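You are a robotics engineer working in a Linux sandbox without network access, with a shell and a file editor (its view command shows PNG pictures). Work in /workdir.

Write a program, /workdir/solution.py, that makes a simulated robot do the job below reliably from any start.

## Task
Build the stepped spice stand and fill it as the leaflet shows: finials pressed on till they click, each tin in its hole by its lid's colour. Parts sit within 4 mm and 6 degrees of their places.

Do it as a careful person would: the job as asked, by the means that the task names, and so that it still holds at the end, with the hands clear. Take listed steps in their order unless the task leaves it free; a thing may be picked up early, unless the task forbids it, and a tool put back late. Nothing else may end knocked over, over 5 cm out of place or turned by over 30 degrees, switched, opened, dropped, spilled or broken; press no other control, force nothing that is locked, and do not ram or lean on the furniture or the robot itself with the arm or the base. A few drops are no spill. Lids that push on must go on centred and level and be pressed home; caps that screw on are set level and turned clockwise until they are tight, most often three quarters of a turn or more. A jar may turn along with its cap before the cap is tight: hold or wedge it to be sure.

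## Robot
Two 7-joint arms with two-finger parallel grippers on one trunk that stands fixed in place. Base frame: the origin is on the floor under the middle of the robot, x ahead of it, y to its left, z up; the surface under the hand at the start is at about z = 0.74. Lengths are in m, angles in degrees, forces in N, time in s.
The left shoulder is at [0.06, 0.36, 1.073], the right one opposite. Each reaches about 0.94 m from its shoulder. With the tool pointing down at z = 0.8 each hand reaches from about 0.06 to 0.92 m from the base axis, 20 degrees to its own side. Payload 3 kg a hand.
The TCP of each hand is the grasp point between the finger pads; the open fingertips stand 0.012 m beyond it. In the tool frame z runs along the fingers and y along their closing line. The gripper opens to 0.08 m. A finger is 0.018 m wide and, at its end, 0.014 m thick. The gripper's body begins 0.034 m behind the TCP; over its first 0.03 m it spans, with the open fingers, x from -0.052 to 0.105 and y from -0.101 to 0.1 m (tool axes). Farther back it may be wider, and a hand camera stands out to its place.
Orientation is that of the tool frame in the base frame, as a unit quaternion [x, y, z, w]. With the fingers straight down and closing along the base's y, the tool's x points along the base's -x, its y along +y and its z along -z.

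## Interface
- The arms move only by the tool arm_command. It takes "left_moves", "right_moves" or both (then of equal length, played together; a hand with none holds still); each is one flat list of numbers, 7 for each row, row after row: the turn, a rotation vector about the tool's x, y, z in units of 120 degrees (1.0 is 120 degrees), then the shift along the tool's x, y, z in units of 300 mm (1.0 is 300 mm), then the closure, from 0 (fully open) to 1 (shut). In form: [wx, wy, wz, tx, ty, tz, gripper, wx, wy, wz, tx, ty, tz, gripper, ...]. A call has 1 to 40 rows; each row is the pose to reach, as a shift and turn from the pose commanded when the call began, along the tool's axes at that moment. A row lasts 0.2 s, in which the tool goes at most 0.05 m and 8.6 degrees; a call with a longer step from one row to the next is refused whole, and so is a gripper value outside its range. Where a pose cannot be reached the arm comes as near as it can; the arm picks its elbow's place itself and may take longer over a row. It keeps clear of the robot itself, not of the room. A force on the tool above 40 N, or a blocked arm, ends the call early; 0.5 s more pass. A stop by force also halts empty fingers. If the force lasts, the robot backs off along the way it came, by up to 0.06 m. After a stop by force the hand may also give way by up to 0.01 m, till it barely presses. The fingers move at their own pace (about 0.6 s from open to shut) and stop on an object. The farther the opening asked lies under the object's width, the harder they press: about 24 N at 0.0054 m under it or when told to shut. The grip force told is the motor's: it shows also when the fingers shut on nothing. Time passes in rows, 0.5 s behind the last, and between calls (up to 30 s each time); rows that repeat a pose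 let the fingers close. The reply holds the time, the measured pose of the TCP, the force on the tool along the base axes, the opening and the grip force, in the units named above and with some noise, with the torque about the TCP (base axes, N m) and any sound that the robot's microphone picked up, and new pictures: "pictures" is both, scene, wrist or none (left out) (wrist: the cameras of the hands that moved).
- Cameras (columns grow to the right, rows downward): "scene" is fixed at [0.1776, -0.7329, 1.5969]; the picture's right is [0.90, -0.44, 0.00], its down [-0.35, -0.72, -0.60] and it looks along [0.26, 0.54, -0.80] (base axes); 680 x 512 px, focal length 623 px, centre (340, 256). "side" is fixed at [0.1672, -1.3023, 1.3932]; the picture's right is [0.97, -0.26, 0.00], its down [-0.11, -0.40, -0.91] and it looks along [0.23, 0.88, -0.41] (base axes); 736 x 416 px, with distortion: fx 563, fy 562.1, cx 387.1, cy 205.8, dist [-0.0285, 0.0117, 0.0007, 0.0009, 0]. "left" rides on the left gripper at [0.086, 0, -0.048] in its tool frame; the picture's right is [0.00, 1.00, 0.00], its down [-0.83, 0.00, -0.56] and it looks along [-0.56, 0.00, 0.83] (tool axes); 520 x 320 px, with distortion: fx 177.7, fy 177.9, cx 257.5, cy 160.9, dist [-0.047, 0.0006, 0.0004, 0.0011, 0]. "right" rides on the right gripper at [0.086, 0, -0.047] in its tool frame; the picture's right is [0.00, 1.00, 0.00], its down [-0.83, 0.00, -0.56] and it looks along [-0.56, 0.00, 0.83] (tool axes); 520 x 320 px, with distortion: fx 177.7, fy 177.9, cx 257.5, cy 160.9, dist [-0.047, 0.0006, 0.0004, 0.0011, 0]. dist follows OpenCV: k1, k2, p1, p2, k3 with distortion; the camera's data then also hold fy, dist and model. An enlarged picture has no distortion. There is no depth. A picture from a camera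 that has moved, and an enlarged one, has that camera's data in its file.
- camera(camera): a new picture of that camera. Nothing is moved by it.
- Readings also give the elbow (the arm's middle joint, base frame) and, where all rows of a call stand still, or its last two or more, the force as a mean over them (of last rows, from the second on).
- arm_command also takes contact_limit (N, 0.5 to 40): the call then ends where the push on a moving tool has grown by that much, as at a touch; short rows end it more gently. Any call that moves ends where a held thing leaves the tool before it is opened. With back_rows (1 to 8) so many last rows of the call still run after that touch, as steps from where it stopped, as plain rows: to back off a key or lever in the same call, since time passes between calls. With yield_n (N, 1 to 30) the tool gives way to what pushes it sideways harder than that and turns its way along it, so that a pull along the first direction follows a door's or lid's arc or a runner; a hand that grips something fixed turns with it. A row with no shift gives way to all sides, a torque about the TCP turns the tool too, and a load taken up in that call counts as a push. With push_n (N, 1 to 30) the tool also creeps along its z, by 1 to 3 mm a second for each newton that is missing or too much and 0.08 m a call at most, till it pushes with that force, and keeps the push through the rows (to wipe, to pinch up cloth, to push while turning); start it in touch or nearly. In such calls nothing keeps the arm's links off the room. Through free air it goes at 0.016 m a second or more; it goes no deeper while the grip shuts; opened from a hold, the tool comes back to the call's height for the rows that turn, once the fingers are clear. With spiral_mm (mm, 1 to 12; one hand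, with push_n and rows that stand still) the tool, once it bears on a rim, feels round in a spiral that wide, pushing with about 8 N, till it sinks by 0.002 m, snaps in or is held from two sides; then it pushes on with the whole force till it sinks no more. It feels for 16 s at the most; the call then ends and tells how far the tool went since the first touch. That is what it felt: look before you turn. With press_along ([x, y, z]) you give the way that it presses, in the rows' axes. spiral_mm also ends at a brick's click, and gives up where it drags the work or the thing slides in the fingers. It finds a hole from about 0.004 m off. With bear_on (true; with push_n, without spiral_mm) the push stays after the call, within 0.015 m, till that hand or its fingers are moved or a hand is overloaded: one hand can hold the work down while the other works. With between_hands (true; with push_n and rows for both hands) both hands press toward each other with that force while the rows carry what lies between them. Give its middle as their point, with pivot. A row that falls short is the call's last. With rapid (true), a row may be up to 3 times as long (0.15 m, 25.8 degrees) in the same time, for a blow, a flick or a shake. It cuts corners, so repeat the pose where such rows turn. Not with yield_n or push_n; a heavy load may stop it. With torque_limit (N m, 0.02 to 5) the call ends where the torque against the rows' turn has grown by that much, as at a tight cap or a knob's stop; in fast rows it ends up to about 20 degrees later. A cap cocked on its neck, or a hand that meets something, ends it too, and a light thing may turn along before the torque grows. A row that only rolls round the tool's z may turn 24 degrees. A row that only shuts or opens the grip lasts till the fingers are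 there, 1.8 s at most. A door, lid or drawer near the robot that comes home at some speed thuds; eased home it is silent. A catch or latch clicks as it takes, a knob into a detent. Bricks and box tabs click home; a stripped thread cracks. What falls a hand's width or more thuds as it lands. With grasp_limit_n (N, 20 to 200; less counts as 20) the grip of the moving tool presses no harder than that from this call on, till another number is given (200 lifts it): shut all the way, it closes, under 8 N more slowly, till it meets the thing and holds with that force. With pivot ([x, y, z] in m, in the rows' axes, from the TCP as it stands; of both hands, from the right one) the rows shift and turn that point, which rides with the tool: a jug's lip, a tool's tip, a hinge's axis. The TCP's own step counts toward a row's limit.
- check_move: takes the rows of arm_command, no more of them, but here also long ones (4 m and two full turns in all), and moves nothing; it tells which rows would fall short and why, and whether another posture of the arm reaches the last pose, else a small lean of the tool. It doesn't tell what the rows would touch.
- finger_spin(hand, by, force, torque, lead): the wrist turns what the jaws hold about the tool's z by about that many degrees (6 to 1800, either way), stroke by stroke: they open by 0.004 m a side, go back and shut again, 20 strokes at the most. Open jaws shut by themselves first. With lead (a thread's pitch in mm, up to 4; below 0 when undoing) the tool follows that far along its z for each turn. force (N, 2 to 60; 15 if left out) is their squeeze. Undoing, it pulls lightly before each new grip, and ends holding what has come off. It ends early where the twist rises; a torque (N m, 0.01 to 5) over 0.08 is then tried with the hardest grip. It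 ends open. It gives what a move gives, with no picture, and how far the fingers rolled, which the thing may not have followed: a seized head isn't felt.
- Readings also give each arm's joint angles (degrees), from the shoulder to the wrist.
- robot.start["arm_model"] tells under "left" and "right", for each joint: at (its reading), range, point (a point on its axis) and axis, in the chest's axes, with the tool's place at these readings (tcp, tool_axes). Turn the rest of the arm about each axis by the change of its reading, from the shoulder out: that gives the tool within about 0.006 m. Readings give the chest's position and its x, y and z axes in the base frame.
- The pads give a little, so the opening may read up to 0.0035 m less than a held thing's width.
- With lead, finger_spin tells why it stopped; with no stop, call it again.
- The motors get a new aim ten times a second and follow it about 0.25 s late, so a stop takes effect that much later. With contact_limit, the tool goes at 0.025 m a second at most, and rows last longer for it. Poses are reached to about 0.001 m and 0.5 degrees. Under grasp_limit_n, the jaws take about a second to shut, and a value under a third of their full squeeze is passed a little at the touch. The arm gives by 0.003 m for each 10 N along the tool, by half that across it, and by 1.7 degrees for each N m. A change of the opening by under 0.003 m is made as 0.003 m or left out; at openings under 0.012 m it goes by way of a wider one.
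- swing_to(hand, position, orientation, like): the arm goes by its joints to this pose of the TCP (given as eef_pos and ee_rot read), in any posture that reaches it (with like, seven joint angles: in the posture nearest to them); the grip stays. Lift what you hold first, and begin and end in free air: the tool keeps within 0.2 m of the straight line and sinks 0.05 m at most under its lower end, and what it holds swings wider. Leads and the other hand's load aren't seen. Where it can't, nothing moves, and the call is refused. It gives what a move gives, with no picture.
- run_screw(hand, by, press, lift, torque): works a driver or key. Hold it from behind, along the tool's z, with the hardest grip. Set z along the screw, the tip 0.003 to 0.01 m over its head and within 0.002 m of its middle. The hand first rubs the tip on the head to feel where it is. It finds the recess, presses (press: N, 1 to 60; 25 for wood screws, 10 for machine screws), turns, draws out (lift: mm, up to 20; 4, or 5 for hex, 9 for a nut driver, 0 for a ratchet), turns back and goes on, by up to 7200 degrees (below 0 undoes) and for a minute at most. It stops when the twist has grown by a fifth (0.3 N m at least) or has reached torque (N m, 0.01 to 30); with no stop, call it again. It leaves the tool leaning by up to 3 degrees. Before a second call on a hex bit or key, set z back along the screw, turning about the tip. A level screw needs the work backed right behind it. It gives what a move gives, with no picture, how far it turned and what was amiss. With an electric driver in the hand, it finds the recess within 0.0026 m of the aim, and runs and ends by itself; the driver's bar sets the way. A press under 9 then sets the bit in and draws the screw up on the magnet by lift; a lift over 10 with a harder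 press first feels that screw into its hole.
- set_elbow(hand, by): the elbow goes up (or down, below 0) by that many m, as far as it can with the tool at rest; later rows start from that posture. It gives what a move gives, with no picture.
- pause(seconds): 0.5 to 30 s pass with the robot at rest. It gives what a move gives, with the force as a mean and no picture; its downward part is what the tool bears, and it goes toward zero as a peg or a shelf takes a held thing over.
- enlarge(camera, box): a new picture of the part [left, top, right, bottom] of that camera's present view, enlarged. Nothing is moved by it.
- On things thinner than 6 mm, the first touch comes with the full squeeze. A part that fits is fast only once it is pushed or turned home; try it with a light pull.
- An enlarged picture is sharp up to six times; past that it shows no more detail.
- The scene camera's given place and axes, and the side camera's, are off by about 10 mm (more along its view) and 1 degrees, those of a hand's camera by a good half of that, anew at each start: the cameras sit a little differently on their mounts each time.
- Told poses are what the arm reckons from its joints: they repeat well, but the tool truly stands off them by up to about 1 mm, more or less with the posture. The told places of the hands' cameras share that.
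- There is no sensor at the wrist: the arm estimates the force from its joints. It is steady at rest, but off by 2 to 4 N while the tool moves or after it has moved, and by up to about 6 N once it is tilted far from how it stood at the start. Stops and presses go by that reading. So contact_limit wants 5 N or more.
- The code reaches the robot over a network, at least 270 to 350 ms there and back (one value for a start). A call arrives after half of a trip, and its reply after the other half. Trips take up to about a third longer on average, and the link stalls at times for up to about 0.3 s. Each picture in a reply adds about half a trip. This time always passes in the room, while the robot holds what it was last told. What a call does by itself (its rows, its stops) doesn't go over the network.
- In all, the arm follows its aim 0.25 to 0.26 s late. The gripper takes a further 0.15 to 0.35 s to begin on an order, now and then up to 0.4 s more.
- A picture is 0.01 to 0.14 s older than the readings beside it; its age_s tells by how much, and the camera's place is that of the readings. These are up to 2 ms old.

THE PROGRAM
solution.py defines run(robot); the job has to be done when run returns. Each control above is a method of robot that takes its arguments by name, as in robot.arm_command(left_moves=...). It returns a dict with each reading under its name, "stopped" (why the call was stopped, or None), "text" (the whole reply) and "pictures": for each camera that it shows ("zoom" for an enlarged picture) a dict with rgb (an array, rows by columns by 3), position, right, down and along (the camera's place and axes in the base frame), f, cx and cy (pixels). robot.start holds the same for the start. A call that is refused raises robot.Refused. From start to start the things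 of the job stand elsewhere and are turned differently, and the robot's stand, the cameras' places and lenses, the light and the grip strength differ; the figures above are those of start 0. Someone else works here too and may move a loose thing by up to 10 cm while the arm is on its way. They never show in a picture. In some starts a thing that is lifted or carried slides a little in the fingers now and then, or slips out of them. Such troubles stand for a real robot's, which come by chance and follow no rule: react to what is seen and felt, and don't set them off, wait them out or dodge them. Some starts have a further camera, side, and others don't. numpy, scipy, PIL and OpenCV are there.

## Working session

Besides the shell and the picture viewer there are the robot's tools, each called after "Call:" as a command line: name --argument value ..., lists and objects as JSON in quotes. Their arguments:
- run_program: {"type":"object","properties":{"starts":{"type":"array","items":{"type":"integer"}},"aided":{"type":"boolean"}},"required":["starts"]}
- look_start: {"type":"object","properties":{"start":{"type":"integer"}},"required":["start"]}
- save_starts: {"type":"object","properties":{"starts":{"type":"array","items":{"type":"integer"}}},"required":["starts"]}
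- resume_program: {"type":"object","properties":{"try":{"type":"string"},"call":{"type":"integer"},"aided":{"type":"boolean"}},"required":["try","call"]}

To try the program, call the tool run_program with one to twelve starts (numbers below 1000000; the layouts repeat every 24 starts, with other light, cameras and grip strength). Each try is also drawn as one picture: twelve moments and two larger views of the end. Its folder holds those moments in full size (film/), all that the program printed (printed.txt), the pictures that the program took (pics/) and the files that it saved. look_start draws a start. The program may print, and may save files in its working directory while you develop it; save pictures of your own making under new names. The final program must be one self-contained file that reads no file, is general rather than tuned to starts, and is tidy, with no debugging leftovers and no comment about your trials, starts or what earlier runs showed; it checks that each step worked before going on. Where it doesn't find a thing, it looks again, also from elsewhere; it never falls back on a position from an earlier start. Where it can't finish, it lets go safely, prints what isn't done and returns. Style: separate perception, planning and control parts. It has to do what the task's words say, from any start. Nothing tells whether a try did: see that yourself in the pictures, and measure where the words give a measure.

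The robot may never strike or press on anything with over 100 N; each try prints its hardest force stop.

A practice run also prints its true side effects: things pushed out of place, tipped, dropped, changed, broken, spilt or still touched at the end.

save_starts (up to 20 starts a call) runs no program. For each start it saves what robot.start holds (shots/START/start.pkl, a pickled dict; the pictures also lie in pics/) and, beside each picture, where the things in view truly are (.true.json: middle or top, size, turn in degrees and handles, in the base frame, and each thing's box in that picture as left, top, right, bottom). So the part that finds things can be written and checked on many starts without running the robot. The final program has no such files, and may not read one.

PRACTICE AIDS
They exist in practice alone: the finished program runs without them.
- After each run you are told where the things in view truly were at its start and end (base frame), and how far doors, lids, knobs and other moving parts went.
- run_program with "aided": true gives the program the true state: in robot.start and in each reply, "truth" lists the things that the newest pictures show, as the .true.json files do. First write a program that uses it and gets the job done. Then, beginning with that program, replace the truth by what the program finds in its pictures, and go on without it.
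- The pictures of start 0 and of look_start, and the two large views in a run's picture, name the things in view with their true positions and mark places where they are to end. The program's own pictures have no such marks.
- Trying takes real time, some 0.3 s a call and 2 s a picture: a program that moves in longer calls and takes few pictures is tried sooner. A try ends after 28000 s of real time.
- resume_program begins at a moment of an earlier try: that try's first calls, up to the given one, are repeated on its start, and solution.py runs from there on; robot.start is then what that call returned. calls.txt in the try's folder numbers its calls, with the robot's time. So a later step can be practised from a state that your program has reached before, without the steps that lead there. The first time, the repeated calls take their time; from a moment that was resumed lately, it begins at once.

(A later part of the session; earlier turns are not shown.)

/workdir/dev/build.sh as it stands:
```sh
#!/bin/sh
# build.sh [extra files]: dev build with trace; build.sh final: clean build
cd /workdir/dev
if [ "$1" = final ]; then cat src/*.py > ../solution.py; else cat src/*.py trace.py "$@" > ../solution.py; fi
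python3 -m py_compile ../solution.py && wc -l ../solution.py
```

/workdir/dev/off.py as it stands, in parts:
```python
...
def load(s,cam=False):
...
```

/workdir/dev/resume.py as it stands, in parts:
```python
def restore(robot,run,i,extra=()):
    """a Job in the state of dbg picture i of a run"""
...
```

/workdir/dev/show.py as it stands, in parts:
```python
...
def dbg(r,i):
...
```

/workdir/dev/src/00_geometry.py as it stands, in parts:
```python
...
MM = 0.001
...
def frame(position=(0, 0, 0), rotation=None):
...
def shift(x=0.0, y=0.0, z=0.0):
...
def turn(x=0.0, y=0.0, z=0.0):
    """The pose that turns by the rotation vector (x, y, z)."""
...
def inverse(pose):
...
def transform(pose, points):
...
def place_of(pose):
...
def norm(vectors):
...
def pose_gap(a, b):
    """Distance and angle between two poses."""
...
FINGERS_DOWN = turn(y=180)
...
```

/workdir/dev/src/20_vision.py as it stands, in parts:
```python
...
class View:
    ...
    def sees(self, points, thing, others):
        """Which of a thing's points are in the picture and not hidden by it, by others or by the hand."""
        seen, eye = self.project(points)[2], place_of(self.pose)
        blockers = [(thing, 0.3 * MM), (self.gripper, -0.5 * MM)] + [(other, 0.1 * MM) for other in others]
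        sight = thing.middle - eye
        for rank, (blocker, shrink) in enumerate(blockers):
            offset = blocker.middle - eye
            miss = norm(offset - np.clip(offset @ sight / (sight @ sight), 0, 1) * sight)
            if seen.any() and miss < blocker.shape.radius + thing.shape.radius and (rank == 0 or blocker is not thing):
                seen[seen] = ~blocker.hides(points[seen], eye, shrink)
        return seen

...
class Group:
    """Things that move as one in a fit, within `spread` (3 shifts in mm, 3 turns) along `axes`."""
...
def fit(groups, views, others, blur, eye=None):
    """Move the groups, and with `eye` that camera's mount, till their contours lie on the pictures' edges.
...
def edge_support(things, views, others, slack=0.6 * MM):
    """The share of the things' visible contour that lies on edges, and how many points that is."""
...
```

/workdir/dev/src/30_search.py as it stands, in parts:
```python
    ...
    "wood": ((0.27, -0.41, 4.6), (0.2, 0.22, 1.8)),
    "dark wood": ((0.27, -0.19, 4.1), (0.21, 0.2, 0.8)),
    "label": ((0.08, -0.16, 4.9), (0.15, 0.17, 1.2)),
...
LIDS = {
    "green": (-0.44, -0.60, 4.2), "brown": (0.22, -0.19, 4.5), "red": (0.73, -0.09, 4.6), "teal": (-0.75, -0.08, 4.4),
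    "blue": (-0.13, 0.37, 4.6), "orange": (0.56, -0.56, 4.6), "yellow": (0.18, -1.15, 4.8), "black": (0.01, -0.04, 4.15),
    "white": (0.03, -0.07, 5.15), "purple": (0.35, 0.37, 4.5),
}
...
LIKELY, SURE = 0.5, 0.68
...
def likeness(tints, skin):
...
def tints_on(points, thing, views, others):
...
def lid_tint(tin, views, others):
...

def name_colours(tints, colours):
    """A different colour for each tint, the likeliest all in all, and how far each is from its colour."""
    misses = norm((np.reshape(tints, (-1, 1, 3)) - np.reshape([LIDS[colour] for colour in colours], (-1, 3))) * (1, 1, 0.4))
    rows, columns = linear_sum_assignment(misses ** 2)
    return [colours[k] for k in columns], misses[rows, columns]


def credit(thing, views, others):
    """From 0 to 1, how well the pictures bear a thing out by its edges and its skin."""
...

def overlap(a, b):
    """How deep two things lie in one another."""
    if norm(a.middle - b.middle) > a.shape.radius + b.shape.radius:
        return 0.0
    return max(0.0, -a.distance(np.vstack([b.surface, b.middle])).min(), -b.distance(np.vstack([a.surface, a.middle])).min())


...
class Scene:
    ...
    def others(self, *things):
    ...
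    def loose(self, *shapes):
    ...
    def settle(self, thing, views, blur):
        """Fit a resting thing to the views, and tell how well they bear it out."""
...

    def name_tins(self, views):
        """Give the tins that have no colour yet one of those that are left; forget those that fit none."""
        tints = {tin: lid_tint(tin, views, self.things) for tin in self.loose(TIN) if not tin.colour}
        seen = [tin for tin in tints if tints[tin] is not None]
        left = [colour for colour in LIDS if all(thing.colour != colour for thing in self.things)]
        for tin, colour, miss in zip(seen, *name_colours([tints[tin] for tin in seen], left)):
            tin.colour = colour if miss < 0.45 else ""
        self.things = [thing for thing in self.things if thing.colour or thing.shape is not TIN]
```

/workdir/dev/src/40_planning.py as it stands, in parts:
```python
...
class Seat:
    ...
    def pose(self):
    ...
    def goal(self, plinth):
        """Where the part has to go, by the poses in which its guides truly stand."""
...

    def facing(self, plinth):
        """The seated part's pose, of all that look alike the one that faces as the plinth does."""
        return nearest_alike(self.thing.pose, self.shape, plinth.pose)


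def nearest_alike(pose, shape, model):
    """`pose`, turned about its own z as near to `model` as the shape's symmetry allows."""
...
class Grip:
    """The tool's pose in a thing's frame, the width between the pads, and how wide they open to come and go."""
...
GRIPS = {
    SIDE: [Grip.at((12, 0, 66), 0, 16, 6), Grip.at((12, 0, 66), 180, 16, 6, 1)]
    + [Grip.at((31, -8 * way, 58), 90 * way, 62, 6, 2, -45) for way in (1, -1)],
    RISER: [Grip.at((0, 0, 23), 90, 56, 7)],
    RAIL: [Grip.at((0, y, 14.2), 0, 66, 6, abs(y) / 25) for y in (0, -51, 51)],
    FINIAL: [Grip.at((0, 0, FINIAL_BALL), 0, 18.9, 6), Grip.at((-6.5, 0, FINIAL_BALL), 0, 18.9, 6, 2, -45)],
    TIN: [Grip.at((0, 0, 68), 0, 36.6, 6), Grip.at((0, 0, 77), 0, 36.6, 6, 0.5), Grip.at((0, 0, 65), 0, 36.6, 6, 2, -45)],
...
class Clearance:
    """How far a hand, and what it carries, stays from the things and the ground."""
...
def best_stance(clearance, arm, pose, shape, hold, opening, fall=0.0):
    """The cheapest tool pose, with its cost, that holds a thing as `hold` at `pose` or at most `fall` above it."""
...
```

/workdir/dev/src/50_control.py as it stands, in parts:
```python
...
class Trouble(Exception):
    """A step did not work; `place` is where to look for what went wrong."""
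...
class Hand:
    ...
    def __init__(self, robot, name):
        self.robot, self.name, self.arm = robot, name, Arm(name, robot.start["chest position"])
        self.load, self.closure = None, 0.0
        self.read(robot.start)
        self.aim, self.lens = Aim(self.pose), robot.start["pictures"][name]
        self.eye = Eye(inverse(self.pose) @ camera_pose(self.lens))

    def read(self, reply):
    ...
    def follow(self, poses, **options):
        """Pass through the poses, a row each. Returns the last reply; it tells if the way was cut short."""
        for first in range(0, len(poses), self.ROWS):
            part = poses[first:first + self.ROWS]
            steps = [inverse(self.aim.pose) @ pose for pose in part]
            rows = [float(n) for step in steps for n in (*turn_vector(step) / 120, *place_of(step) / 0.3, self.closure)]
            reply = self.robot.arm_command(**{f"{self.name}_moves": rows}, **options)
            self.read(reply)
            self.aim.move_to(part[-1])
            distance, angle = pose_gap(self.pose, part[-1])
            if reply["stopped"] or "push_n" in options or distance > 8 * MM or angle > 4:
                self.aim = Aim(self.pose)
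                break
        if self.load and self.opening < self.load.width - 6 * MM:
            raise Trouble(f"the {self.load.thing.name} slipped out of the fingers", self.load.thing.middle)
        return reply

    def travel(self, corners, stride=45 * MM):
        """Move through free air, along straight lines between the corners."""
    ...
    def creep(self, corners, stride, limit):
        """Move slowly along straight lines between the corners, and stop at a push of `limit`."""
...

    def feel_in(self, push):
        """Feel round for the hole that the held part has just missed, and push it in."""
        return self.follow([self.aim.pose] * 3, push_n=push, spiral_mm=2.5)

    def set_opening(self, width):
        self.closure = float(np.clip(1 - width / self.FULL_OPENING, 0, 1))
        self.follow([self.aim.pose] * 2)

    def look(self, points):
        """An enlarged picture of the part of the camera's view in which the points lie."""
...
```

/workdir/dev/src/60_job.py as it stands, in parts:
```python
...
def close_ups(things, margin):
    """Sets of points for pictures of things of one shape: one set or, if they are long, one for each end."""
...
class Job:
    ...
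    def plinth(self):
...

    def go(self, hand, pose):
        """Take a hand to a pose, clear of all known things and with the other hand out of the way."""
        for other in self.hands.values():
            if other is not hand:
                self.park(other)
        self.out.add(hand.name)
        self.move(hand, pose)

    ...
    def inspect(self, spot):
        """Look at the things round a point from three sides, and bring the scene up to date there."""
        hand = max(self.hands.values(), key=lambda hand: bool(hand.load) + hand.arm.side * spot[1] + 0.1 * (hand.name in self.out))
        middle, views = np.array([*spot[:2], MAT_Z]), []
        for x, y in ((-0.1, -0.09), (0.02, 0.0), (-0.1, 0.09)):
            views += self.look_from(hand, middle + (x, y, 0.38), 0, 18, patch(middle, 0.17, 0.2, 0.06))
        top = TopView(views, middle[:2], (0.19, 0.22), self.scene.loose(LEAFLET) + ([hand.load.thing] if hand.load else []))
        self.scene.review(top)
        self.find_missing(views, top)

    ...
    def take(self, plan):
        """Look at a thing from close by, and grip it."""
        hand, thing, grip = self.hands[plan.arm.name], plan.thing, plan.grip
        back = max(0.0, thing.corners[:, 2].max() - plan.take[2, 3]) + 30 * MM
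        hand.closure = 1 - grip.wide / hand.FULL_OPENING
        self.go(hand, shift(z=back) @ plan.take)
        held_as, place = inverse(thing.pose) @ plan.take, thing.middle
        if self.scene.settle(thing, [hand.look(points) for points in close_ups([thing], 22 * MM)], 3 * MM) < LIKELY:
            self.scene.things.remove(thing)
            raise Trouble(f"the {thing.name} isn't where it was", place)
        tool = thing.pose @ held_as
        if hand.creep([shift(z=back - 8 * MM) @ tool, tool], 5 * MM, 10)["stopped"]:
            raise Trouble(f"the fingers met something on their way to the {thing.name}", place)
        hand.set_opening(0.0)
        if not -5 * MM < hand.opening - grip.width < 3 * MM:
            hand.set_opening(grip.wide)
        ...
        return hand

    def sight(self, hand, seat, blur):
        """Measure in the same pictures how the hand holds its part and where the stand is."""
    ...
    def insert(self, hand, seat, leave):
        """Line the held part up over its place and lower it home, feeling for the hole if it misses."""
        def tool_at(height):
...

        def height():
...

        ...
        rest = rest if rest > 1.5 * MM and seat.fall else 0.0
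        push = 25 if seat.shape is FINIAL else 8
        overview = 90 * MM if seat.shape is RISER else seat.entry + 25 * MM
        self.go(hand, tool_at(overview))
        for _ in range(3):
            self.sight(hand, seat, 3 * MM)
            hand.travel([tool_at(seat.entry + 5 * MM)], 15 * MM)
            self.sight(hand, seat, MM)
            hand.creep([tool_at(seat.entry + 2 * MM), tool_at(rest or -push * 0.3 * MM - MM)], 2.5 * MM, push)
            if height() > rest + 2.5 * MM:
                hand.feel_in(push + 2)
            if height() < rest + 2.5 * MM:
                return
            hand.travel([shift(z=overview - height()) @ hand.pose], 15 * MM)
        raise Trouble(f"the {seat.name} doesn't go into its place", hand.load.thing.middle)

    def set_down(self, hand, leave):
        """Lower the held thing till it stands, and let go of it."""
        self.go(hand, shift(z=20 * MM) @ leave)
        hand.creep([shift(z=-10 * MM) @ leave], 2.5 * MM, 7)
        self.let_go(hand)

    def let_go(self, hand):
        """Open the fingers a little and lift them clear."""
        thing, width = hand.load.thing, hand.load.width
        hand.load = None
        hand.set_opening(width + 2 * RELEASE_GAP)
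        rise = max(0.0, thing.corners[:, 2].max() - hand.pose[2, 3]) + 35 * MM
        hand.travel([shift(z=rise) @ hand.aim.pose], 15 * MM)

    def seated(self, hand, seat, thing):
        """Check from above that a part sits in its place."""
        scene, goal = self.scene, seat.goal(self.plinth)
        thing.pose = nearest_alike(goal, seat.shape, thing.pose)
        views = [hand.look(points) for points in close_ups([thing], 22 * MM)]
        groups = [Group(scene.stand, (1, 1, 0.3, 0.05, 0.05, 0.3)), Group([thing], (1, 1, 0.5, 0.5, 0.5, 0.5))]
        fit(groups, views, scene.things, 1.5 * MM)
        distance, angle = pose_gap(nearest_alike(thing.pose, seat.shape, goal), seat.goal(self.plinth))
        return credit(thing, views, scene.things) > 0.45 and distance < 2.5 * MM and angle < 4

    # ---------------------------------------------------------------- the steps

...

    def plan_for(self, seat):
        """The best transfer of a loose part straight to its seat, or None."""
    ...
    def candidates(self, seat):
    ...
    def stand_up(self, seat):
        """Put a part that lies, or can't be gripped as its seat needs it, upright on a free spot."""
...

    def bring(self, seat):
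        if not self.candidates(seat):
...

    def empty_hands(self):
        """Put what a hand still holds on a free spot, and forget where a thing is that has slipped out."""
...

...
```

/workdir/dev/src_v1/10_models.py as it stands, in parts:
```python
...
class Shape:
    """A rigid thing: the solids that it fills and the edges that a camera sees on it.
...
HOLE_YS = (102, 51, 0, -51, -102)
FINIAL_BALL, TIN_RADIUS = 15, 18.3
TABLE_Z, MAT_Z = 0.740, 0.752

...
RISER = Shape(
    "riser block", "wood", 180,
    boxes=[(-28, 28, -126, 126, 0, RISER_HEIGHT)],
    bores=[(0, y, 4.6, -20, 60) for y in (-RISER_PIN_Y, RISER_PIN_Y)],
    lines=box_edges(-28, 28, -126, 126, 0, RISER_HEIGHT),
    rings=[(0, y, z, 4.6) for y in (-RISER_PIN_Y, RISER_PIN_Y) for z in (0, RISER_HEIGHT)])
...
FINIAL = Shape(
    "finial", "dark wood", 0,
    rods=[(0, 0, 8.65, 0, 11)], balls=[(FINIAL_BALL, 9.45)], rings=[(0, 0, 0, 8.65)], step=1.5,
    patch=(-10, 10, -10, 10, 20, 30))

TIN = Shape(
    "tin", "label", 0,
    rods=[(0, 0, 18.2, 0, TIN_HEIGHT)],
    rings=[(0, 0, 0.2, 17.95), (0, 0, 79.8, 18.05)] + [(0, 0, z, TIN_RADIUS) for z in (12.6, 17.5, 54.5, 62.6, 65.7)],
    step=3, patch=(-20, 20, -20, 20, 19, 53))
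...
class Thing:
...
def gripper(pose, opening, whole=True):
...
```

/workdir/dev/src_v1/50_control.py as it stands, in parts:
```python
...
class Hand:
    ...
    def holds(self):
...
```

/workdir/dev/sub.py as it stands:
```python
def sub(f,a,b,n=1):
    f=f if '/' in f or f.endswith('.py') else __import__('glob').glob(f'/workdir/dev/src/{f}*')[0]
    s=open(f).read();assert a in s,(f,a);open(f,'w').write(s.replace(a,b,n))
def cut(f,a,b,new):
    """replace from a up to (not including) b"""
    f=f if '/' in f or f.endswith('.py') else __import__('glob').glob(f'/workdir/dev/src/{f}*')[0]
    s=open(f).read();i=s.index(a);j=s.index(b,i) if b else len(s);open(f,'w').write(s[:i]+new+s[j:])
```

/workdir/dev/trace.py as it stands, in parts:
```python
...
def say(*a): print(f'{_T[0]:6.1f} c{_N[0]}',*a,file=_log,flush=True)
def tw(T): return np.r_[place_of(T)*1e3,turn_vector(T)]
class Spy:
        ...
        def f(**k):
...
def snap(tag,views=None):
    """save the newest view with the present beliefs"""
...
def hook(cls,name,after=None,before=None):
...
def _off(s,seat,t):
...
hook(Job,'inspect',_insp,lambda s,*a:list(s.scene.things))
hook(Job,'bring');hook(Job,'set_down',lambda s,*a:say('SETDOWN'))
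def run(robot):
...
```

```bash
cd /workdir/dev && ./tr 011_start1 | grep sight | grep -v finial | awk '{$1="";print}' | sed -E 's/ stand.*#/ #/' | awk 'NR%2==1' ; cat > e5.py <<'E'


def run(robot):
    j=restore(robot,'011_start4',50);GRIPS[FINIAL][0]=Grip.at((0,0,18),0,18.9,6)
    H=lambda d:([l for l in d['text'].splitlines() if 'heard' in l or 'went' in l],bool(d['stopped']),d[hand.name+'_wrist_force'])
    for seat,off in zip(j.seats[5:9],((1.3,0),(-1.3,0),(0,2),(-2.5,0))):
        plan=j.plan_for(seat);hand=j.take(plan);t=plan.thing
        hand.load.pose=inverse(hand.pose)@t.pose;print('inhand',tw(hand.load.pose)[:3],'z',t.pose[2,3],j.plinth.pose[2,3]);hand.load.pose[1,3]=0
        hand.look(close_ups([t],.012)[0]);snap('g')
        def at(h): return shift(z=h)@nearest_alike(seat.goal(j.plinth),FINIAL,plan.leave@hand.load.pose)@inverse(hand.load.pose)@shift(off[0]*MM,off[1]*MM)
        j.go(hand,at(.025));v=hand.look(close_ups([t,Thing(FINIAL,seat.goal(j.plinth))],.02)[0])
        fit([Group(j.scene.stand,(2,2,.3,.05,.05,.5))],[v],j.scene.things,2*MM);snap('a')
        hand.travel([at(.012)]);print(seat.name,off,_N[1],_off(j,seat,t)[:3])
        hand.look(close_ups([t],.012)[0]);snap('h')
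        d=hand.creep([at(-.006)],1.5*MM,6);print('  creep',_off(j,seat,t)[:3],*H(d))
        if _off(j,seat,t)[2]>4: d=hand.feel_in(8);print('  felt',_off(j,seat,t)[:3],*H(d))
        hand.look(close_ups([t],.012)[0]);snap('b')
        j.let_go(hand);j.seated(hand,seat,t);hand.set_opening(0)
        top=shift(z=.012+.0245)@nearest_alike(seat.goal(j.plinth),FINIAL,hand.pose@inverse(plan.grip.pose))@FINGERS_DOWN@shift(y=.006)
        hand.travel([shift(z=.008)@top])
        for lim in(20,30):
            d=hand.creep([shift(z=-.02)@top],1.5*MM,lim);print('  press',tw(inverse(top)@hand.pose)[:3],*H(d),hand.opening)
        hand.closure=.7;hand.travel([shift(z=.02)@top]);j.seated(hand,seat,t);seat.thing=t;j.scene.stand.append(t)
E
./build.sh resume.py e5.py
```

```text
 c44 sight left side slid [-0.44 0.02 0.94 -0.26 -0.08 -0.24] #21
 c57 sight right side slid [1.41 -0.06 0.14 -0.53 0.06 -0.05] #25
 c71 sight riser slid [0.82 -0.07 -0.06 0.12 0.03 0.16] #30
 c88 sight front rail slid [0.55 -0.2 4.1 -0.04 0.47 0.1] #38
 c106 sight back rail slid [2.15 -0.1 0.03 -0.11 0.17 0.16] #46
 c168 sight green tin slid [1.03 -0.07 -0.46 0.14 0.3 -0.] #69
 c180 sight brown tin slid [1.69 -0.02 -0.39 0.38 0.32 -0.] #73
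 c193 sight red tin slid [-1.5 0.07 0.03 -0.28 0.33 0.] #77
1634 ../solution.py
```

Call:
resume_program --try "011_start4" --call 111

```text
start 4: the program crashed; ended at 259 s after 31 calls; force stops 0; side effects: sr finial00 is still touched; picture: runs/013_start4/film.png
truly, at the start (base frame, m): rack plinth middle [0.452, 0.024, 0.769], turned -90.0 degrees; stepped side middle [0.443, -0.176, 0.799], turned -90.0 degrees; stepped side middle [0.443, -0.226, 0.799], turned -90.0 degrees; riser block middle [0.497, -0.379, 0.768], turned -88.0 degrees; holed rail middle [0.585, 0.025, 0.756], turned -90.0 degrees; holed rail middle [0.701, 0.0, 0.756], turned 100.0 degrees; basil tin middle [0.601, 0.238, 0.792], turned -105.0 degrees; caraway tin middle [0.465, 0.304, 0.792], turned -88.0 degrees; chilli tin middle [0.533, 0.305, 0.792], turned -71.0 degrees; fennel tin middle [0.669, 0.239, 0.792], turned -105.0 degrees; juniper tin middle [0.386, 0.323, 0.792], turned -179.0 degrees; mace tin middle [0.533, 0.238, 0.792], turned -71.0 degrees; mustard tin middle [0.702, 0.321, 0.792], turned 163.0 degrees; nigella tin middle [0.38, 0.266, 0.792], turned -13.0 degrees; sesame tin middle [0.601, 0.305, 0.792], turned -71.0 degrees; sumac tin middle [0.465, 0.237, 0.792], turned -105.0 degrees
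truly, at the end (base frame, m): rack plinth middle [0.452, 0.024, 0.769], turned -90.0 degrees; stepped side middle [0.452, -0.112, 0.807], turned -90.0 degrees; stepped side middle [0.452, 0.162, 0.807], turned -90.0 degrees; riser block middle [0.483, 0.024, 0.789], turned -90.0 degrees; holed rail middle [0.483, 0.025, 0.841], turned 90.0 degrees; holed rail middle [0.42, 0.025, 0.806], turned -90.0 degrees; basil tin middle [0.601, 0.238, 0.792], turned -105.0 degrees; caraway tin middle [0.465, 0.304, 0.792], turned -88.0 degrees; chilli tin middle [0.533, 0.305, 0.792], turned -71.0 degrees; fennel tin middle [0.669, 0.239, 0.792], turned -105.0 degrees; juniper tin middle [0.386, 0.323, 0.792], turned -179.0 degrees; mace tin middle [0.533, 0.238, 0.792], turned -71.0 degrees; mustard tin middle [0.702, 0.321, 0.792], turned 163.0 degrees; nigella tin middle [0.38, 0.266, 0.792], turned -13.0 degrees; sesame tin middle [0.601, 0.305, 0.792], turned -71.0 degrees; sumac tin middle [0.465, 0.237, 0.792], turned -105.0 degrees
inhand [ 0.39  0.05 18.08] z 0.7522228413321764 0.7515835915721777
front left finial (1.3, 0) 3 [ 1.36 -0.38 11.6 ]
  creep [ 0.94 -0.08  1.8 ] [] True [1.2, 1.0, 0.9]
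  press [-1.04 -1.88  0.92] ['heard: snap'] True [-0.4, -1.7, 1.2] 0.0
  press [-0.96 -3.79  1.02] [] True [0.0, -1.0, 2.9] 0.0
inhand [-0.37  0.24 18.73] z 0.751968614694548 0.7514575925575254
front right finial (-1.3, 0) 10 [ 1.04  1.07 12.12]
  creep [1.16 0.99 9.42] [] True [-0.4, -2.3, 1.6]
Traceback (most recent call last):
  File "solution.py", line 1627, in run
    if _off(j,seat,t)[2]>4: d=hand.feel_in(8);print('  felt',_off(j,seat,t)[:3],*H(d))
                              ~~~~~~~~~~~~^^^
  File "solution.py", line 1555, in g
    b=before(s,*a) if before else None
      ~~~~~~^^^^^^
  File "solution.py", line 1583, in <lambda>
    hook(Hand,'feel_in',lambda h,r,b,*a:say('FELT',_S[0].name,b,'->',_off(_J[0],_S[0],h.load.thing)),lambda h,*a:_off(_J[0],_S[0],h.load.thing))
                                                                                                                 ~~~~^^^^^^^^^^^^^^^^^^^^^^^^^^
  File "solution.py", line 1569, in _off
    g=seat.goal(s.plinth);return tw(inverse(g)@nearest_alike(t.pose,t.shape,g))
      ^^^^^^^^^
AttributeError: 'NoneType' object has no attribute 'goal'
```

```bash
cd /workdir/dev && sed -i 's/plan=j.plan_for(seat);hand/_S[0]=seat;plan=j.plan_for(seat);hand/; s/@shift(y=.006)/@shift(y=[0,.003,0,.003][j.seats.index(seat)-5])/' e5.py && ./build.sh resume.py e5.py
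```

```text
1634 ../solution.py
```

Call:
resume_program --try "011_start4" --call 111

```text
start 4: the program ran to its end; ended at 353 s after 84 calls; force stops 0; side effects: none; picture: runs/014_start4/film.png
truly, at the start (base frame, m): rack plinth middle [0.452, 0.024, 0.769], turned -90.0 degrees; stepped side middle [0.443, -0.176, 0.799], turned -90.0 degrees; stepped side middle [0.443, -0.226, 0.799], turned -90.0 degrees; riser block middle [0.497, -0.379, 0.768], turned -88.0 degrees; holed rail middle [0.585, 0.025, 0.756], turned -90.0 degrees; holed rail middle [0.701, 0.0, 0.756], turned 100.0 degrees; basil tin middle [0.601, 0.238, 0.792], turned -105.0 degrees; caraway tin middle [0.465, 0.304, 0.792], turned -88.0 degrees; chilli tin middle [0.533, 0.305, 0.792], turned -71.0 degrees; fennel tin middle [0.669, 0.239, 0.792], turned -105.0 degrees; juniper tin middle [0.386, 0.323, 0.792], turned -179.0 degrees; mace tin middle [0.533, 0.238, 0.792], turned -71.0 degrees; mustard tin middle [0.702, 0.321, 0.792], turned 163.0 degrees; nigella tin middle [0.38, 0.266, 0.792], turned -13.0 degrees; sesame tin middle [0.601, 0.305, 0.792], turned -71.0 degrees; sumac tin middle [0.465, 0.237, 0.792], turned -105.0 degrees
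truly, at the end (base frame, m): rack plinth middle [0.452, 0.024, 0.769], turned -90.0 degrees; stepped side middle [0.453, -0.113, 0.807], turned -90.0 degrees; stepped side middle [0.451, 0.161, 0.807], turned -90.0 degrees; riser block middle [0.483, 0.025, 0.789], turned -90.0 degrees; holed rail middle [0.483, 0.024, 0.841], turned 90.0 degrees; holed rail middle [0.421, 0.024, 0.806], turned -90.0 degrees; basil tin middle [0.602, 0.238, 0.792], turned -105.0 degrees; caraway tin middle [0.465, 0.304, 0.792], turned -88.0 degrees; chilli tin middle [0.533, 0.305, 0.792], turned -71.0 degrees; fennel tin middle [0.67, 0.239, 0.792], turned -105.0 degrees; juniper tin middle [0.386, 0.323, 0.792], turned -179.0 degrees; mace tin middle [0.534, 0.238, 0.792], turned -71.0 degrees; mustard tin middle [0.702, 0.321, 0.792], turned 163.0 degrees; nigella tin middle [0.38, 0.266, 0.792], turned -13.0 degrees; sesame tin middle [0.601, 0.305, 0.792], turned -71.0 degrees; sumac tin middle [0.466, 0.237, 0.792], turned -105.0 degrees
inhand [ 0.58 -0.12 17.9 ] z 0.7522020487343717 0.7515835915721777
front left finial (1.3, 0) 3 [ 0.53 -0.74 11.93]
  creep [ 0.98 -0.21  1.94] [] True [-0.2, 0.8, 1.6]
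  press [-0.69 -1.    0.84] ['heard: snap'] True [-1.4, -0.9, 1.7] 0.0
  press [ 0.31 -1.42  0.84] [] True [1.7, -0.6, 1.5] 0.0
inhand [ 0.21  0.38 17.95] z 0.7524443113838054 0.7514032311573566
front right finial (-1.3, 0) 10 [ 1.27  0.66 12.12]
  creep [2.06 1.49 9.32] [] True [-1.6, -1.1, 0.3]
  felt [0.71 0.3  0.92] ['the right tool went since the first touch: [-0.0007, -0.001, -0.0007]', 'heard: snap'] True [-2.3, -0.3, 0.1]
  press [-0.67 -0.47  1.24] [] True [-0.4, 0.5, 2.0] 0.0
  press [-0.61 -0.11  1.24] [] True [-1.6, 0.0, 2.3] 0.0
inhand [ 0.35  0.2  17.96] z 0.7523401864485242 0.7514119253941767
back left finial (0, 2) 17 [-1.82  0.04 11.84]
  creep [-1.82 -0.45  9.74] [] True [0.3, 0.1, 1.4]
  felt [-1.97  1.05  1.44] ['the right tool went since the first touch: [-0.0001, 0.0007, -0.008]'] True [-0.6, -1.6, 3.4]
  press [-1.4  -0.15  0.45] ['heard: snap'] True [1.3, -0.5, 1.8] 0.0
  press [-3.58 -1.27  0.65] [] True [1.1, -0.9, 2.5] 0.0
inhand [-0.68  0.07 18.65] z 0.752045608718094 0.7516404272988073
back right finial (-2.5, 0) 24 [ 0.62  2.7  12.16]
  creep [0.62 2.9  9.36] [] True [-0.6, -0.5, 2.0]
  felt [1.21 0.79 1.66] ['the right tool went since the first touch: [0.0001, -0.0024, -0.0073]'] True [-0.6, -0.3, 1.0]
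  press [-1.05 -0.39  0.83] ['heard: snap'] True [-2.8, -0.8, 0.8] 0.0
  press [-0.59 -0.61  0.83] [] True [-0.7, 0.6, 2.7] 0.0
```

```bash
cd /workdir/dev
cat > t12.py <<'E'
from show import *
import off
ids=[int(f.split('/')[-1][:3]) for f in sorted(glob.glob('/workdir/runs/014_start4/dbg/*')) if f[-5] in 'gah' and f[-6]=='_']
for grow in(0,.0015,.003):
  for spread,ray in(((3,.3,1.5,.5,4,.5),0),((3,.3,1.5,.5,.5,.5),0),((2,.3,.15,.5,.5,.5),1)):
    R=[]
    for i in ids:
        v,S=dbg('014_start4',i);t=min([t for t in S.things if t.shape is FINIAL],key=lambda t:norm(t.middle-place_of(v.tool)));p=t.pose
        v.gripper=gripper(v.tool,.018-2*grow,False)
        ax=v.tool@turn(y=-58) if ray else v.tool
        fit([Group([t],spread,ax)],[v],S.things,2*MM);R.append([*tw(inverse(v.tool)@t.pose@inverse(p)@v.tool)[[0,1,2,4]],credit(t,[v],S.things)])
    R=np.array(R);print(grow,spread,ray,'mean',R.mean(0),'std',R.std(0))
E
python3 t12.py
```

```text
0 (3, 0.3, 1.5, 0.5, 4, 0.5) 0 mean [-1.163  0.271  2.102 -2.249  0.677] std [0.962 0.106 0.406 1.592 0.09 ]
0 (3, 0.3, 1.5, 0.5, 0.5, 0.5) 0 mean [-1.648  0.293  2.238 -0.041  0.683] std [1.273 0.107 0.504 0.034 0.093]
0 (2, 0.3, 0.15, 0.5, 0.5, 0.5) 1 mean [ 0.515  0.507  0.844 -0.03   0.637] std [0.247 0.085 0.401 0.071 0.095]
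0.0015 (3, 0.3, 1.5, 0.5, 4, 0.5) 0 mean [-1.215  0.321  2.108 -1.813  0.778] std [0.951 0.098 0.397 1.413 0.089]
0.0015 (3, 0.3, 1.5, 0.5, 0.5, 0.5) 0 mean [-1.666  0.356  2.259 -0.03   0.811] std [1.205 0.098 0.465 0.025 0.096]
0.0015 (2, 0.3, 0.15, 0.5, 0.5, 0.5) 1 mean [ 0.531  0.386  0.871 -0.021  0.608] std [0.262 0.17  0.422 0.043 0.077]
0.003 (3, 0.3, 1.5, 0.5, 4, 0.5) 0 mean [-1.43   0.358  2.224 -1.221  0.808] std [1.093 0.136 0.494 1.163 0.1  ]
0.003 (3, 0.3, 1.5, 0.5, 0.5, 0.5) 0 mean [-1.697  0.37   2.293 -0.021  0.825] std [1.377 0.149 0.608 0.024 0.102]
0.003 (2, 0.3, 0.15, 0.5, 0.5, 0.5) 1 mean [ 0.539  0.382  0.88  -0.01   0.598] std [0.27  0.188 0.437 0.039 0.085]
```

```bash
cd /workdir/dev && cat > t12.py <<'E'
from show import *
def sets():
    for run in('014_start4','011_start4','011_start0','011_start1','011_start5'):
        for f in sorted(glob.glob(f'/workdir/runs/{run}/dbg/*')):
            i=int(f.split('/')[-1][:3]);tag=f.split('_')[-1][:-4]
            if tag in('take','seated','g','h') and (run[:3]=='014' or 52<=i<=63):
                v,S=dbg(run,i);t=min([t for t in S.things if t.shape is FINIAL],key=lambda t:norm(t.middle-place_of(v.tool)));yield run,tag,v,S,t
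D=list(sets())
def trial(rc,zb,rb,show=False):
    sh=Shape("finial","dark wood",0,rods=[(0,0,rc,0,11)],balls=[(zb,rb)],rings=[(0,0,0,rc)],step=1.5,patch=(-10,10,-10,10,20,30));R={}
    for run,tag,v,S,t in D:
        u=Thing(sh,t.pose);o=S.others(t)
        if tag in'gh': v.gripper=gripper(v.tool,.014,False)
        fit([Group([u],(3,3,3,.05,.05,.05),v.tool)],[v],o,1.5*MM)
        R.setdefault((run,tag) if show else tag,[]).append([*tw(inverse(v.tool)@u.pose@inverse(t.pose)@v.tool)[:3],edge_support([u],[v],o,.15*MM)[0]])
    for k,r in R.items(): print((rc,zb,rb),k,np.mean(r,0),np.std(r,0))
trial(8.65,15,9.45,True)
for p in((8.5,15,9.5),(8.5,14.5,9.5),(8.5,14,9.5),(8.6,14.5,9.4)): trial(*p)
E
python3 t12.py
```

```text
(8.65, 15, 9.45) ('014_start4', 'take') [-0.659 -0.006  0.94   0.877] [0.551 0.033 0.836 0.012]
(8.65, 15, 9.45) ('014_start4', 'g') [-2.035  0.774  2.446  0.788] [0.138 0.044 0.117 0.032]
(8.65, 15, 9.45) ('014_start4', 'h') [-2.082  0.822  2.511  0.712] [0.374 0.07  0.304 0.064]
(8.65, 15, 9.45) ('014_start4', 'seated') [ 0.785  0.039 -0.861  0.782] [0.474 0.03  0.591 0.088]
(8.65, 15, 9.45) ('011_start4', 'take') [-0.369 -0.001  0.502  0.897] [0.225 0.01  0.321 0.029]
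(8.65, 15, 9.45) ('011_start4', 'seated') [-0.19  -0.018 -0.234  0.865] [0.194 0.022 0.332 0.077]
(8.65, 15, 9.45) ('011_start0', 'take') [-0.196  0.01   0.339  0.892] [0.418 0.013 0.652 0.008]
(8.65, 15, 9.45) ('011_start0', 'seated') [-0.445 -0.002  0.32   0.756] [0.485 0.005 0.331 0.066]
(8.65, 15, 9.45) ('011_start1', 'take') [-0.213  0.008  0.221  0.867] [0.064 0.007 0.062 0.02 ]
(8.65, 15, 9.45) ('011_start1', 'seated') [ 0.818 -0.045 -0.251  0.746] [0.465 0.029 0.47  0.095]
(8.65, 15, 9.45) ('011_start5', 'take') [-0.48   0.097  0.743  0.759] [0.703 0.141 1.084 0.042]
(8.65, 15, 9.45) ('011_start5', 'seated') [-0.708 -0.795  0.697  0.555] [0.498 1.166 0.479 0.313]
(8.5, 15, 9.5) take [-0.192  0.021  0.529  0.828] [0.615 0.098 0.89  0.054]
(8.5, 15, 9.5) g [-1.843  0.72   2.423  0.765] [0.122 0.049 0.121 0.023]
(8.5, 15, 9.5) h [-1.872  0.838  2.482  0.668] [0.37  0.108 0.299 0.079]
(8.5, 15, 9.5) seated [ 0.534 -0.087 -0.479  0.724] [1.024 0.555 0.921 0.157]
(8.5, 14.5, 9.5) take [-0.05   0.051  0.328  0.869] [0.53  0.083 0.777 0.056]
(8.5, 14.5, 9.5) g [-0.583  0.793  1.402  0.773] [0.101 0.072 0.14  0.041]
(8.5, 14.5, 9.5) h [-0.638  0.91   1.475  0.701] [0.392 0.074 0.306 0.062]
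(8.5, 14.5, 9.5) seated [ 0.441 -0.082 -0.891  0.753] [0.672 0.549 0.717 0.17 ]
(8.5, 14, 9.5) take [ 0.409  0.056 -0.371  0.897] [0.325 0.056 0.47  0.053]
(8.5, 14, 9.5) g [0.685 0.923 0.374 0.847] [0.052 0.099 0.137 0.026]
(8.5, 14, 9.5) h [0.577 0.954 0.473 0.764] [0.421 0.095 0.311 0.068]
(8.5, 14, 9.5) seated [ 0.813 -0.085 -1.548  0.775] [0.786 0.563 0.703 0.185]
(8.6, 14.5, 9.4) take [-0.009  0.045  0.125  0.895] [0.515 0.059 0.757 0.055]
(8.6, 14.5, 9.4) g [-0.526  0.868  1.261  0.831] [0.115 0.065 0.093 0.042]
(8.6, 14.5, 9.4) h [-0.625  0.911  1.361  0.73 ] [0.444 0.082 0.326 0.062]
(8.6, 14.5, 9.4) seated [ 0.339 -0.105 -1.039  0.775] [0.895 0.562 0.694 0.163]
```

```bash
cd /workdir/dev && python3 - <<'E'
s=open('t12.py').read()
s=s[:s.index('trial(8.65,15,9.45,True)')].replace("    for k,r in R.items(): print((rc,zb,rb),k,np.mean(r,0),np.std(r,0))","    print((rc,zb,rb),*[f'{k} {np.median(r,0).round(2)}' for k,r in R.items()])")
s+='''
D=[d for d in D if d[0] in('014_start4','011_start1','011_start0')]
for p in((8.5,14,9.5),(8.5,13.6,9.5),(8.5,14,9.35),(8.3,14,9.5),(8.7,14,9.5),(8.5,14.2,9.4),(8.5,13.7,9.4),(8.55,14,9.6)): trial(*p)
'''
open('t12.py','w').write(s)
E
python3 t12.py
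```

```text
(8.5, 14, 9.5) take [ 0.56  0.05 -0.56  0.92] g [0.68 0.91 0.32 0.85] h [0.74 0.93 0.41 0.79] seated [ 1.03  0.06 -1.72  0.85]
(8.5, 13.6, 9.5) take [ 1.03  0.04 -1.31  0.93] g [ 1.62  0.95 -0.46  0.91] h [ 1.62  1.   -0.34  0.78] seated [ 1.6   0.09 -2.48  0.86]
(8.5, 14, 9.35) take [ 1.06  0.05 -1.2   0.93] g [ 1.09  0.94 -0.01  0.87] h [1.11 0.96 0.09 0.78] seated [ 1.51  0.06 -2.31  0.86]
(8.3, 14, 9.5) take [ 1.06  0.09 -0.99  0.84] g [1.12 0.83 0.14 0.8 ] h [1.15 0.95 0.24 0.67] seated [ 1.71  0.1  -2.2   0.76]
(8.7, 14, 9.5) take [-0.23  0.04  0.12  0.93] g [0.09 0.92 0.58 0.91] h [0.11 0.94 0.69 0.8 ] seated [ 0.15  0.02 -0.96  0.86]
(8.5, 14.2, 9.4) take [ 0.67  0.04 -0.66  0.92] g [0.48 0.9  0.49 0.82] h [0.53 0.92 0.58 0.78] seated [ 1.08  0.06 -1.75  0.84]
(8.5, 13.7, 9.4) take [ 1.25  0.04 -1.52  0.93] g [ 1.66  0.95 -0.49  0.91] h [ 1.68  0.99 -0.39  0.78] seated [ 1.73  0.07 -2.66  0.86]
(8.55, 14, 9.6) take [-0.05  0.05  0.15  0.92] g [0.33 0.88 0.55 0.83] h [0.34 0.9  0.69 0.73] seated [ 0.56  0.06 -1.26  0.85]
```

```bash
cd /workdir/dev && python3 - <<'E'
from sub import *
sub('10','FINIAL_BALL, TIN_RADIUS = 15, 18.3','FINIAL_BALL, FINIAL_HEIGHT, TIN_RADIUS = 14, 23.5, 18.3')
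sub('10','rods=[(0, 0, 8.65, 0, 11)], balls=[(FINIAL_BALL, 9.45)], rings=[(0, 0, 0, 8.65)], step=1.5,\n    patch=(-10, 10, -10, 10, 20, 30))','rods=[(0, 0, 8.7, 0, 10)], balls=[(FINIAL_BALL, 9.5)], rings=[(0, 0, 0, 8.7)], step=1.5,\n    patch=(-10, 10, -10, 10, 19, 30))')
sub('20','(self.gripper, -0.5 * MM)','(self.gripper, -1.5 * MM)')
sub('40','Grip.at((0, 0, FINIAL_BALL), 0, 18.9, 6)','Grip.at((0, 0, FINIAL_BALL + 3), 0, 18.9, 6)')
cut('30','def name_colours','def overlap','''def colour_misses(tints, colours):
    """How far each tint (rows) is from each of the lids' colours (columns)."""
    return norm((np.reshape(tints, (-1, 1, 3)) - np.reshape([LIDS[colour] for colour in colours], (-1, 3))) * (1, 1, 0.4))


def name_colours(tints, colours):
    """A different colour for each tint, the likeliest all in all, and how far each is from its colour."""
    misses = colour_misses(tints, colours)
    rows, columns = linear_sum_assignment(misses ** 2)
    return [colours[k] for k in columns], misses[rows, columns]


def credit(thing, views, others):
    """From 0 to 1, how well the pictures bear a thing out by its edges and by its skin or its lid."""
    support, count = edge_support([thing], views, others)
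    tints = tints_on(transform(thing.pose, thing.shape.skin_points), thing, views, others)
    skin = min(1.0, 2 * (likeness(tints, thing.shape.skin).sum() + 2) / (len(tints) + 2))
    if thing.colour and (lid := lid_tint(thing, views, others)) is not None:
        skin = 1.0 if colour_misses(lid, [thing.colour]).item() < 0.5 else skin / 2
    return support * skin * min(1.0, count / 12)


''')
sub('30','''    def name_tins(''','''    def confirm_colour(self, tin, views):
        """Whether a close view bears out a tin's colour; if not, it swaps colours with the tin that had its own."""
        lid, tins = lid_tint(tin, views, self.things), self.loose(TIN)
        if lid is None:
            return True
        misses = colour_misses(lid, [other.colour for other in tins])[0]
        best = tins[np.argmin(misses - [0.1 * (other is tin) for other in tins])]
        tin.colour, best.colour = best.colour, tin.colour
        return best is tin

    def name_tins(''')
sub('50','''        self.load, self.closure = None, 0.0''','''        self.load, self.closure, self.clicked = None, 0.0, False''')
sub('50','''            self.read(reply)
            self.aim.move_to''','''            self.read(reply)
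            self.clicked |= any(sound in str(reply.get("heard", "")) for sound in ("snap", "click"))
            self.aim.move_to''')
cut('50','    def feel_in','    def set_opening','''    def feel_in(self):
        """Push lightly and, if the held part doesn't sink, feel round for the hole that it has just missed."""
        height = self.pose[2, 3]
        self.follow([self.aim.pose] * 4, push_n=8)
        if self.pose[2, 3] > height - 3 * MM:
            self.follow([self.aim.pose] * 3, push_n=9, spiral_mm=3)

''')
sub('60','''        if self.scene.settle(thing, [hand.look(points) for points in close_ups([thing], 22 * MM)], 3 * MM) < LIKELY:
            self.scene.things.remove(thing)
            raise Trouble(f"the {thing.name} isn't where it was", place)
''','''        views = [hand.look(points) for points in close_ups([thing], 22 * MM)]
        if self.scene.settle(thing, views, 3 * MM) < LIKELY:
            self.scene.things.remove(thing)
            raise Trouble(f"the {thing.name} isn't where it was", place)
        if thing.shape is TIN and not self.scene.confirm_colour(thing, views):
            raise Trouble(f"the tin has a {thing.colour} lid", place)
''')
cut('60','        push = 25 if','    def set_down','''        overview = 90 * MM if seat.shape is RISER else seat.entry + 25 * MM
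        self.go(hand, tool_at(overview))
        for _ in range(3):
            self.sight(hand, seat, 3 * MM)
            hand.travel([tool_at(seat.entry + 5 * MM)], 15 * MM)
            self.sight(hand, seat, MM)
            end = tool_at(rest or -5 * MM)
            hand.creep([tool_at(seat.entry + 2 * MM), end], 2.5 * MM, 7)
            if height() > rest + 4 * MM:
                hand.feel_in()
                if rest + 4 * MM < height() < seat.entry - 3 * MM:
                    hand.creep([shift(z=end[2, 3] - hand.pose[2, 3]) @ hand.pose], 2.5 * MM, 10)
            if height() < rest + 4 * MM:
                return
            hand.travel([shift(z=overview - height()) @ hand.pose], 15 * MM)
        raise Trouble(f"the {seat.name} doesn't go into its place", hand.load.thing.middle)

    def press(self, hand, finial):
        """Press a finial that stands on its pin with the shut fingertips, till it clicks."""
        hand.closure = 1.0
        tips = shift(z=FINIAL_HEIGHT * MM + FINGERTIPS) @ FINGERS_DOWN
        _, touch, _ = best_stance(Clearance(self.scene, finial), hand.arm, frame(place_of(finial.pose)), FINIAL, tips, 0.0)
        for force in (20, 30):
            self.go(hand, shift(z=12 * MM) @ touch)
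            hand.set_opening(0.0)
            hand.creep([shift(z=-22 * MM) @ touch], 1.5 * MM, force)
            if hand.clicked:
                break
        hand.closure = 0.7
        hand.travel([shift(z=20 * MM) @ touch], 15 * MM)

''')
sub('10','TABLE_Z, MAT_Z = 0.740, 0.752','TABLE_Z, MAT_Z, FINGERTIPS = 0.740, 0.752, 0.012')
cut('60','    def seated(','    # ---------------------------------------------------------------- the steps','''    def seated(self, hand, seat, thing):
        """Check from above that a part sits in its place."""
        scene = self.scene
        thing.pose = nearest_alike(seat.goal(self.plinth), seat.shape, thing.pose)
        views = [hand.look(points) for points in close_ups([thing], 22 * MM)]
        groups = [Group(scene.stand, (1, 1, 0.3, 0.05, 0.05, 0.3)), Group([thing], (1, 1, 0.7, 0.5, 0.5, 0.5))]
        fit(groups, views, scene.things, 1.5 * MM)
        return credit(thing, views, scene.things) > 0.45 and seat.holds(thing, self.plinth)

''')
sub('40','''    def facing(''','''    def holds(self, thing, plinth):
        goal = self.goal(plinth)
        distance, angle = pose_gap(nearest_alike(thing.pose, self.shape, goal), goal)
        return distance < 3 * MM and angle < 4

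    def facing(''')
cut('60','    def bring(','    def empty_hands','''    def carry_to(self, seat):
        """Bring a loose part to its seat, by way of a free spot if need be. Returns the hand and the part."""
        if not self.candidates(seat):
            raise Trouble(f"the {seat.name} isn't in sight", self.plinth.middle)
        plan = self.plan_for(seat)
        if plan is None:
            self.stand_up(seat)
            plan = self.plan_for(seat)
        if plan is None:
            raise Trouble(f"no way to bring the {seat.name} to its place", self.plinth.middle)
        self.failed.append((plan.arm, plan.grip))
        hand = self.take(plan)
        hand.clicked = False
        self.insert(hand, seat, plan.leave)
        self.let_go(hand)
        if not self.seated(hand, seat, plan.thing):
            raise Trouble(f"the {seat.name} doesn't sit in its place", plan.thing.middle)
        return hand, plan.thing

    def bring(self, seat):
        there = [thing for thing in self.candidates(seat) if seat.holds(thing, self.plinth)]
        hand, thing = (self.hand_for(there[0].middle), there[0]) if there else self.carry_to(seat)
        if seat.shape is FINIAL and (there or not hand.clicked):
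            self.press(hand, thing)
            if not self.seated(hand, seat, thing):
                raise Trouble(f"the {seat.name} came off its pin", thing.middle)
            if not hand.clicked:
                print(f"{seat.name}: pressed hard, but no click was heard")
        seat.thing = thing
        self.scene.stand.append(thing)

''')
sub('60','''        hand = max(self.hands.values(), key=lambda hand: bool(hand.load) + hand.arm.side * spot[1] + 0.1 * (hand.name in self.out))
        middle, views = np.array([*spot[:2], MAT_Z]), []''','''        hand, middle, views = self.hand_for(spot), np.array([*spot[:2], MAT_Z]), []''')
sub('60','''    def go(self''','''    def hand_for(self, point):
        """The hand on a point's side; near the middle, the one that is at work."""
        return max(self.hands.values(), key=lambda hand: bool(hand.load) + hand.arm.side * point[1] + 0.2 * (hand.name in self.out))

    def go(self''')
sub('/workdir/dev/trace.py',"hook(Job,'bring');","hook(Job,'press',lambda s,r,b,h,*a:say('PRESSED',h.clicked));hook(Job,'bring');")
E
./build.sh
```

```text
1652 ../solution.py
```

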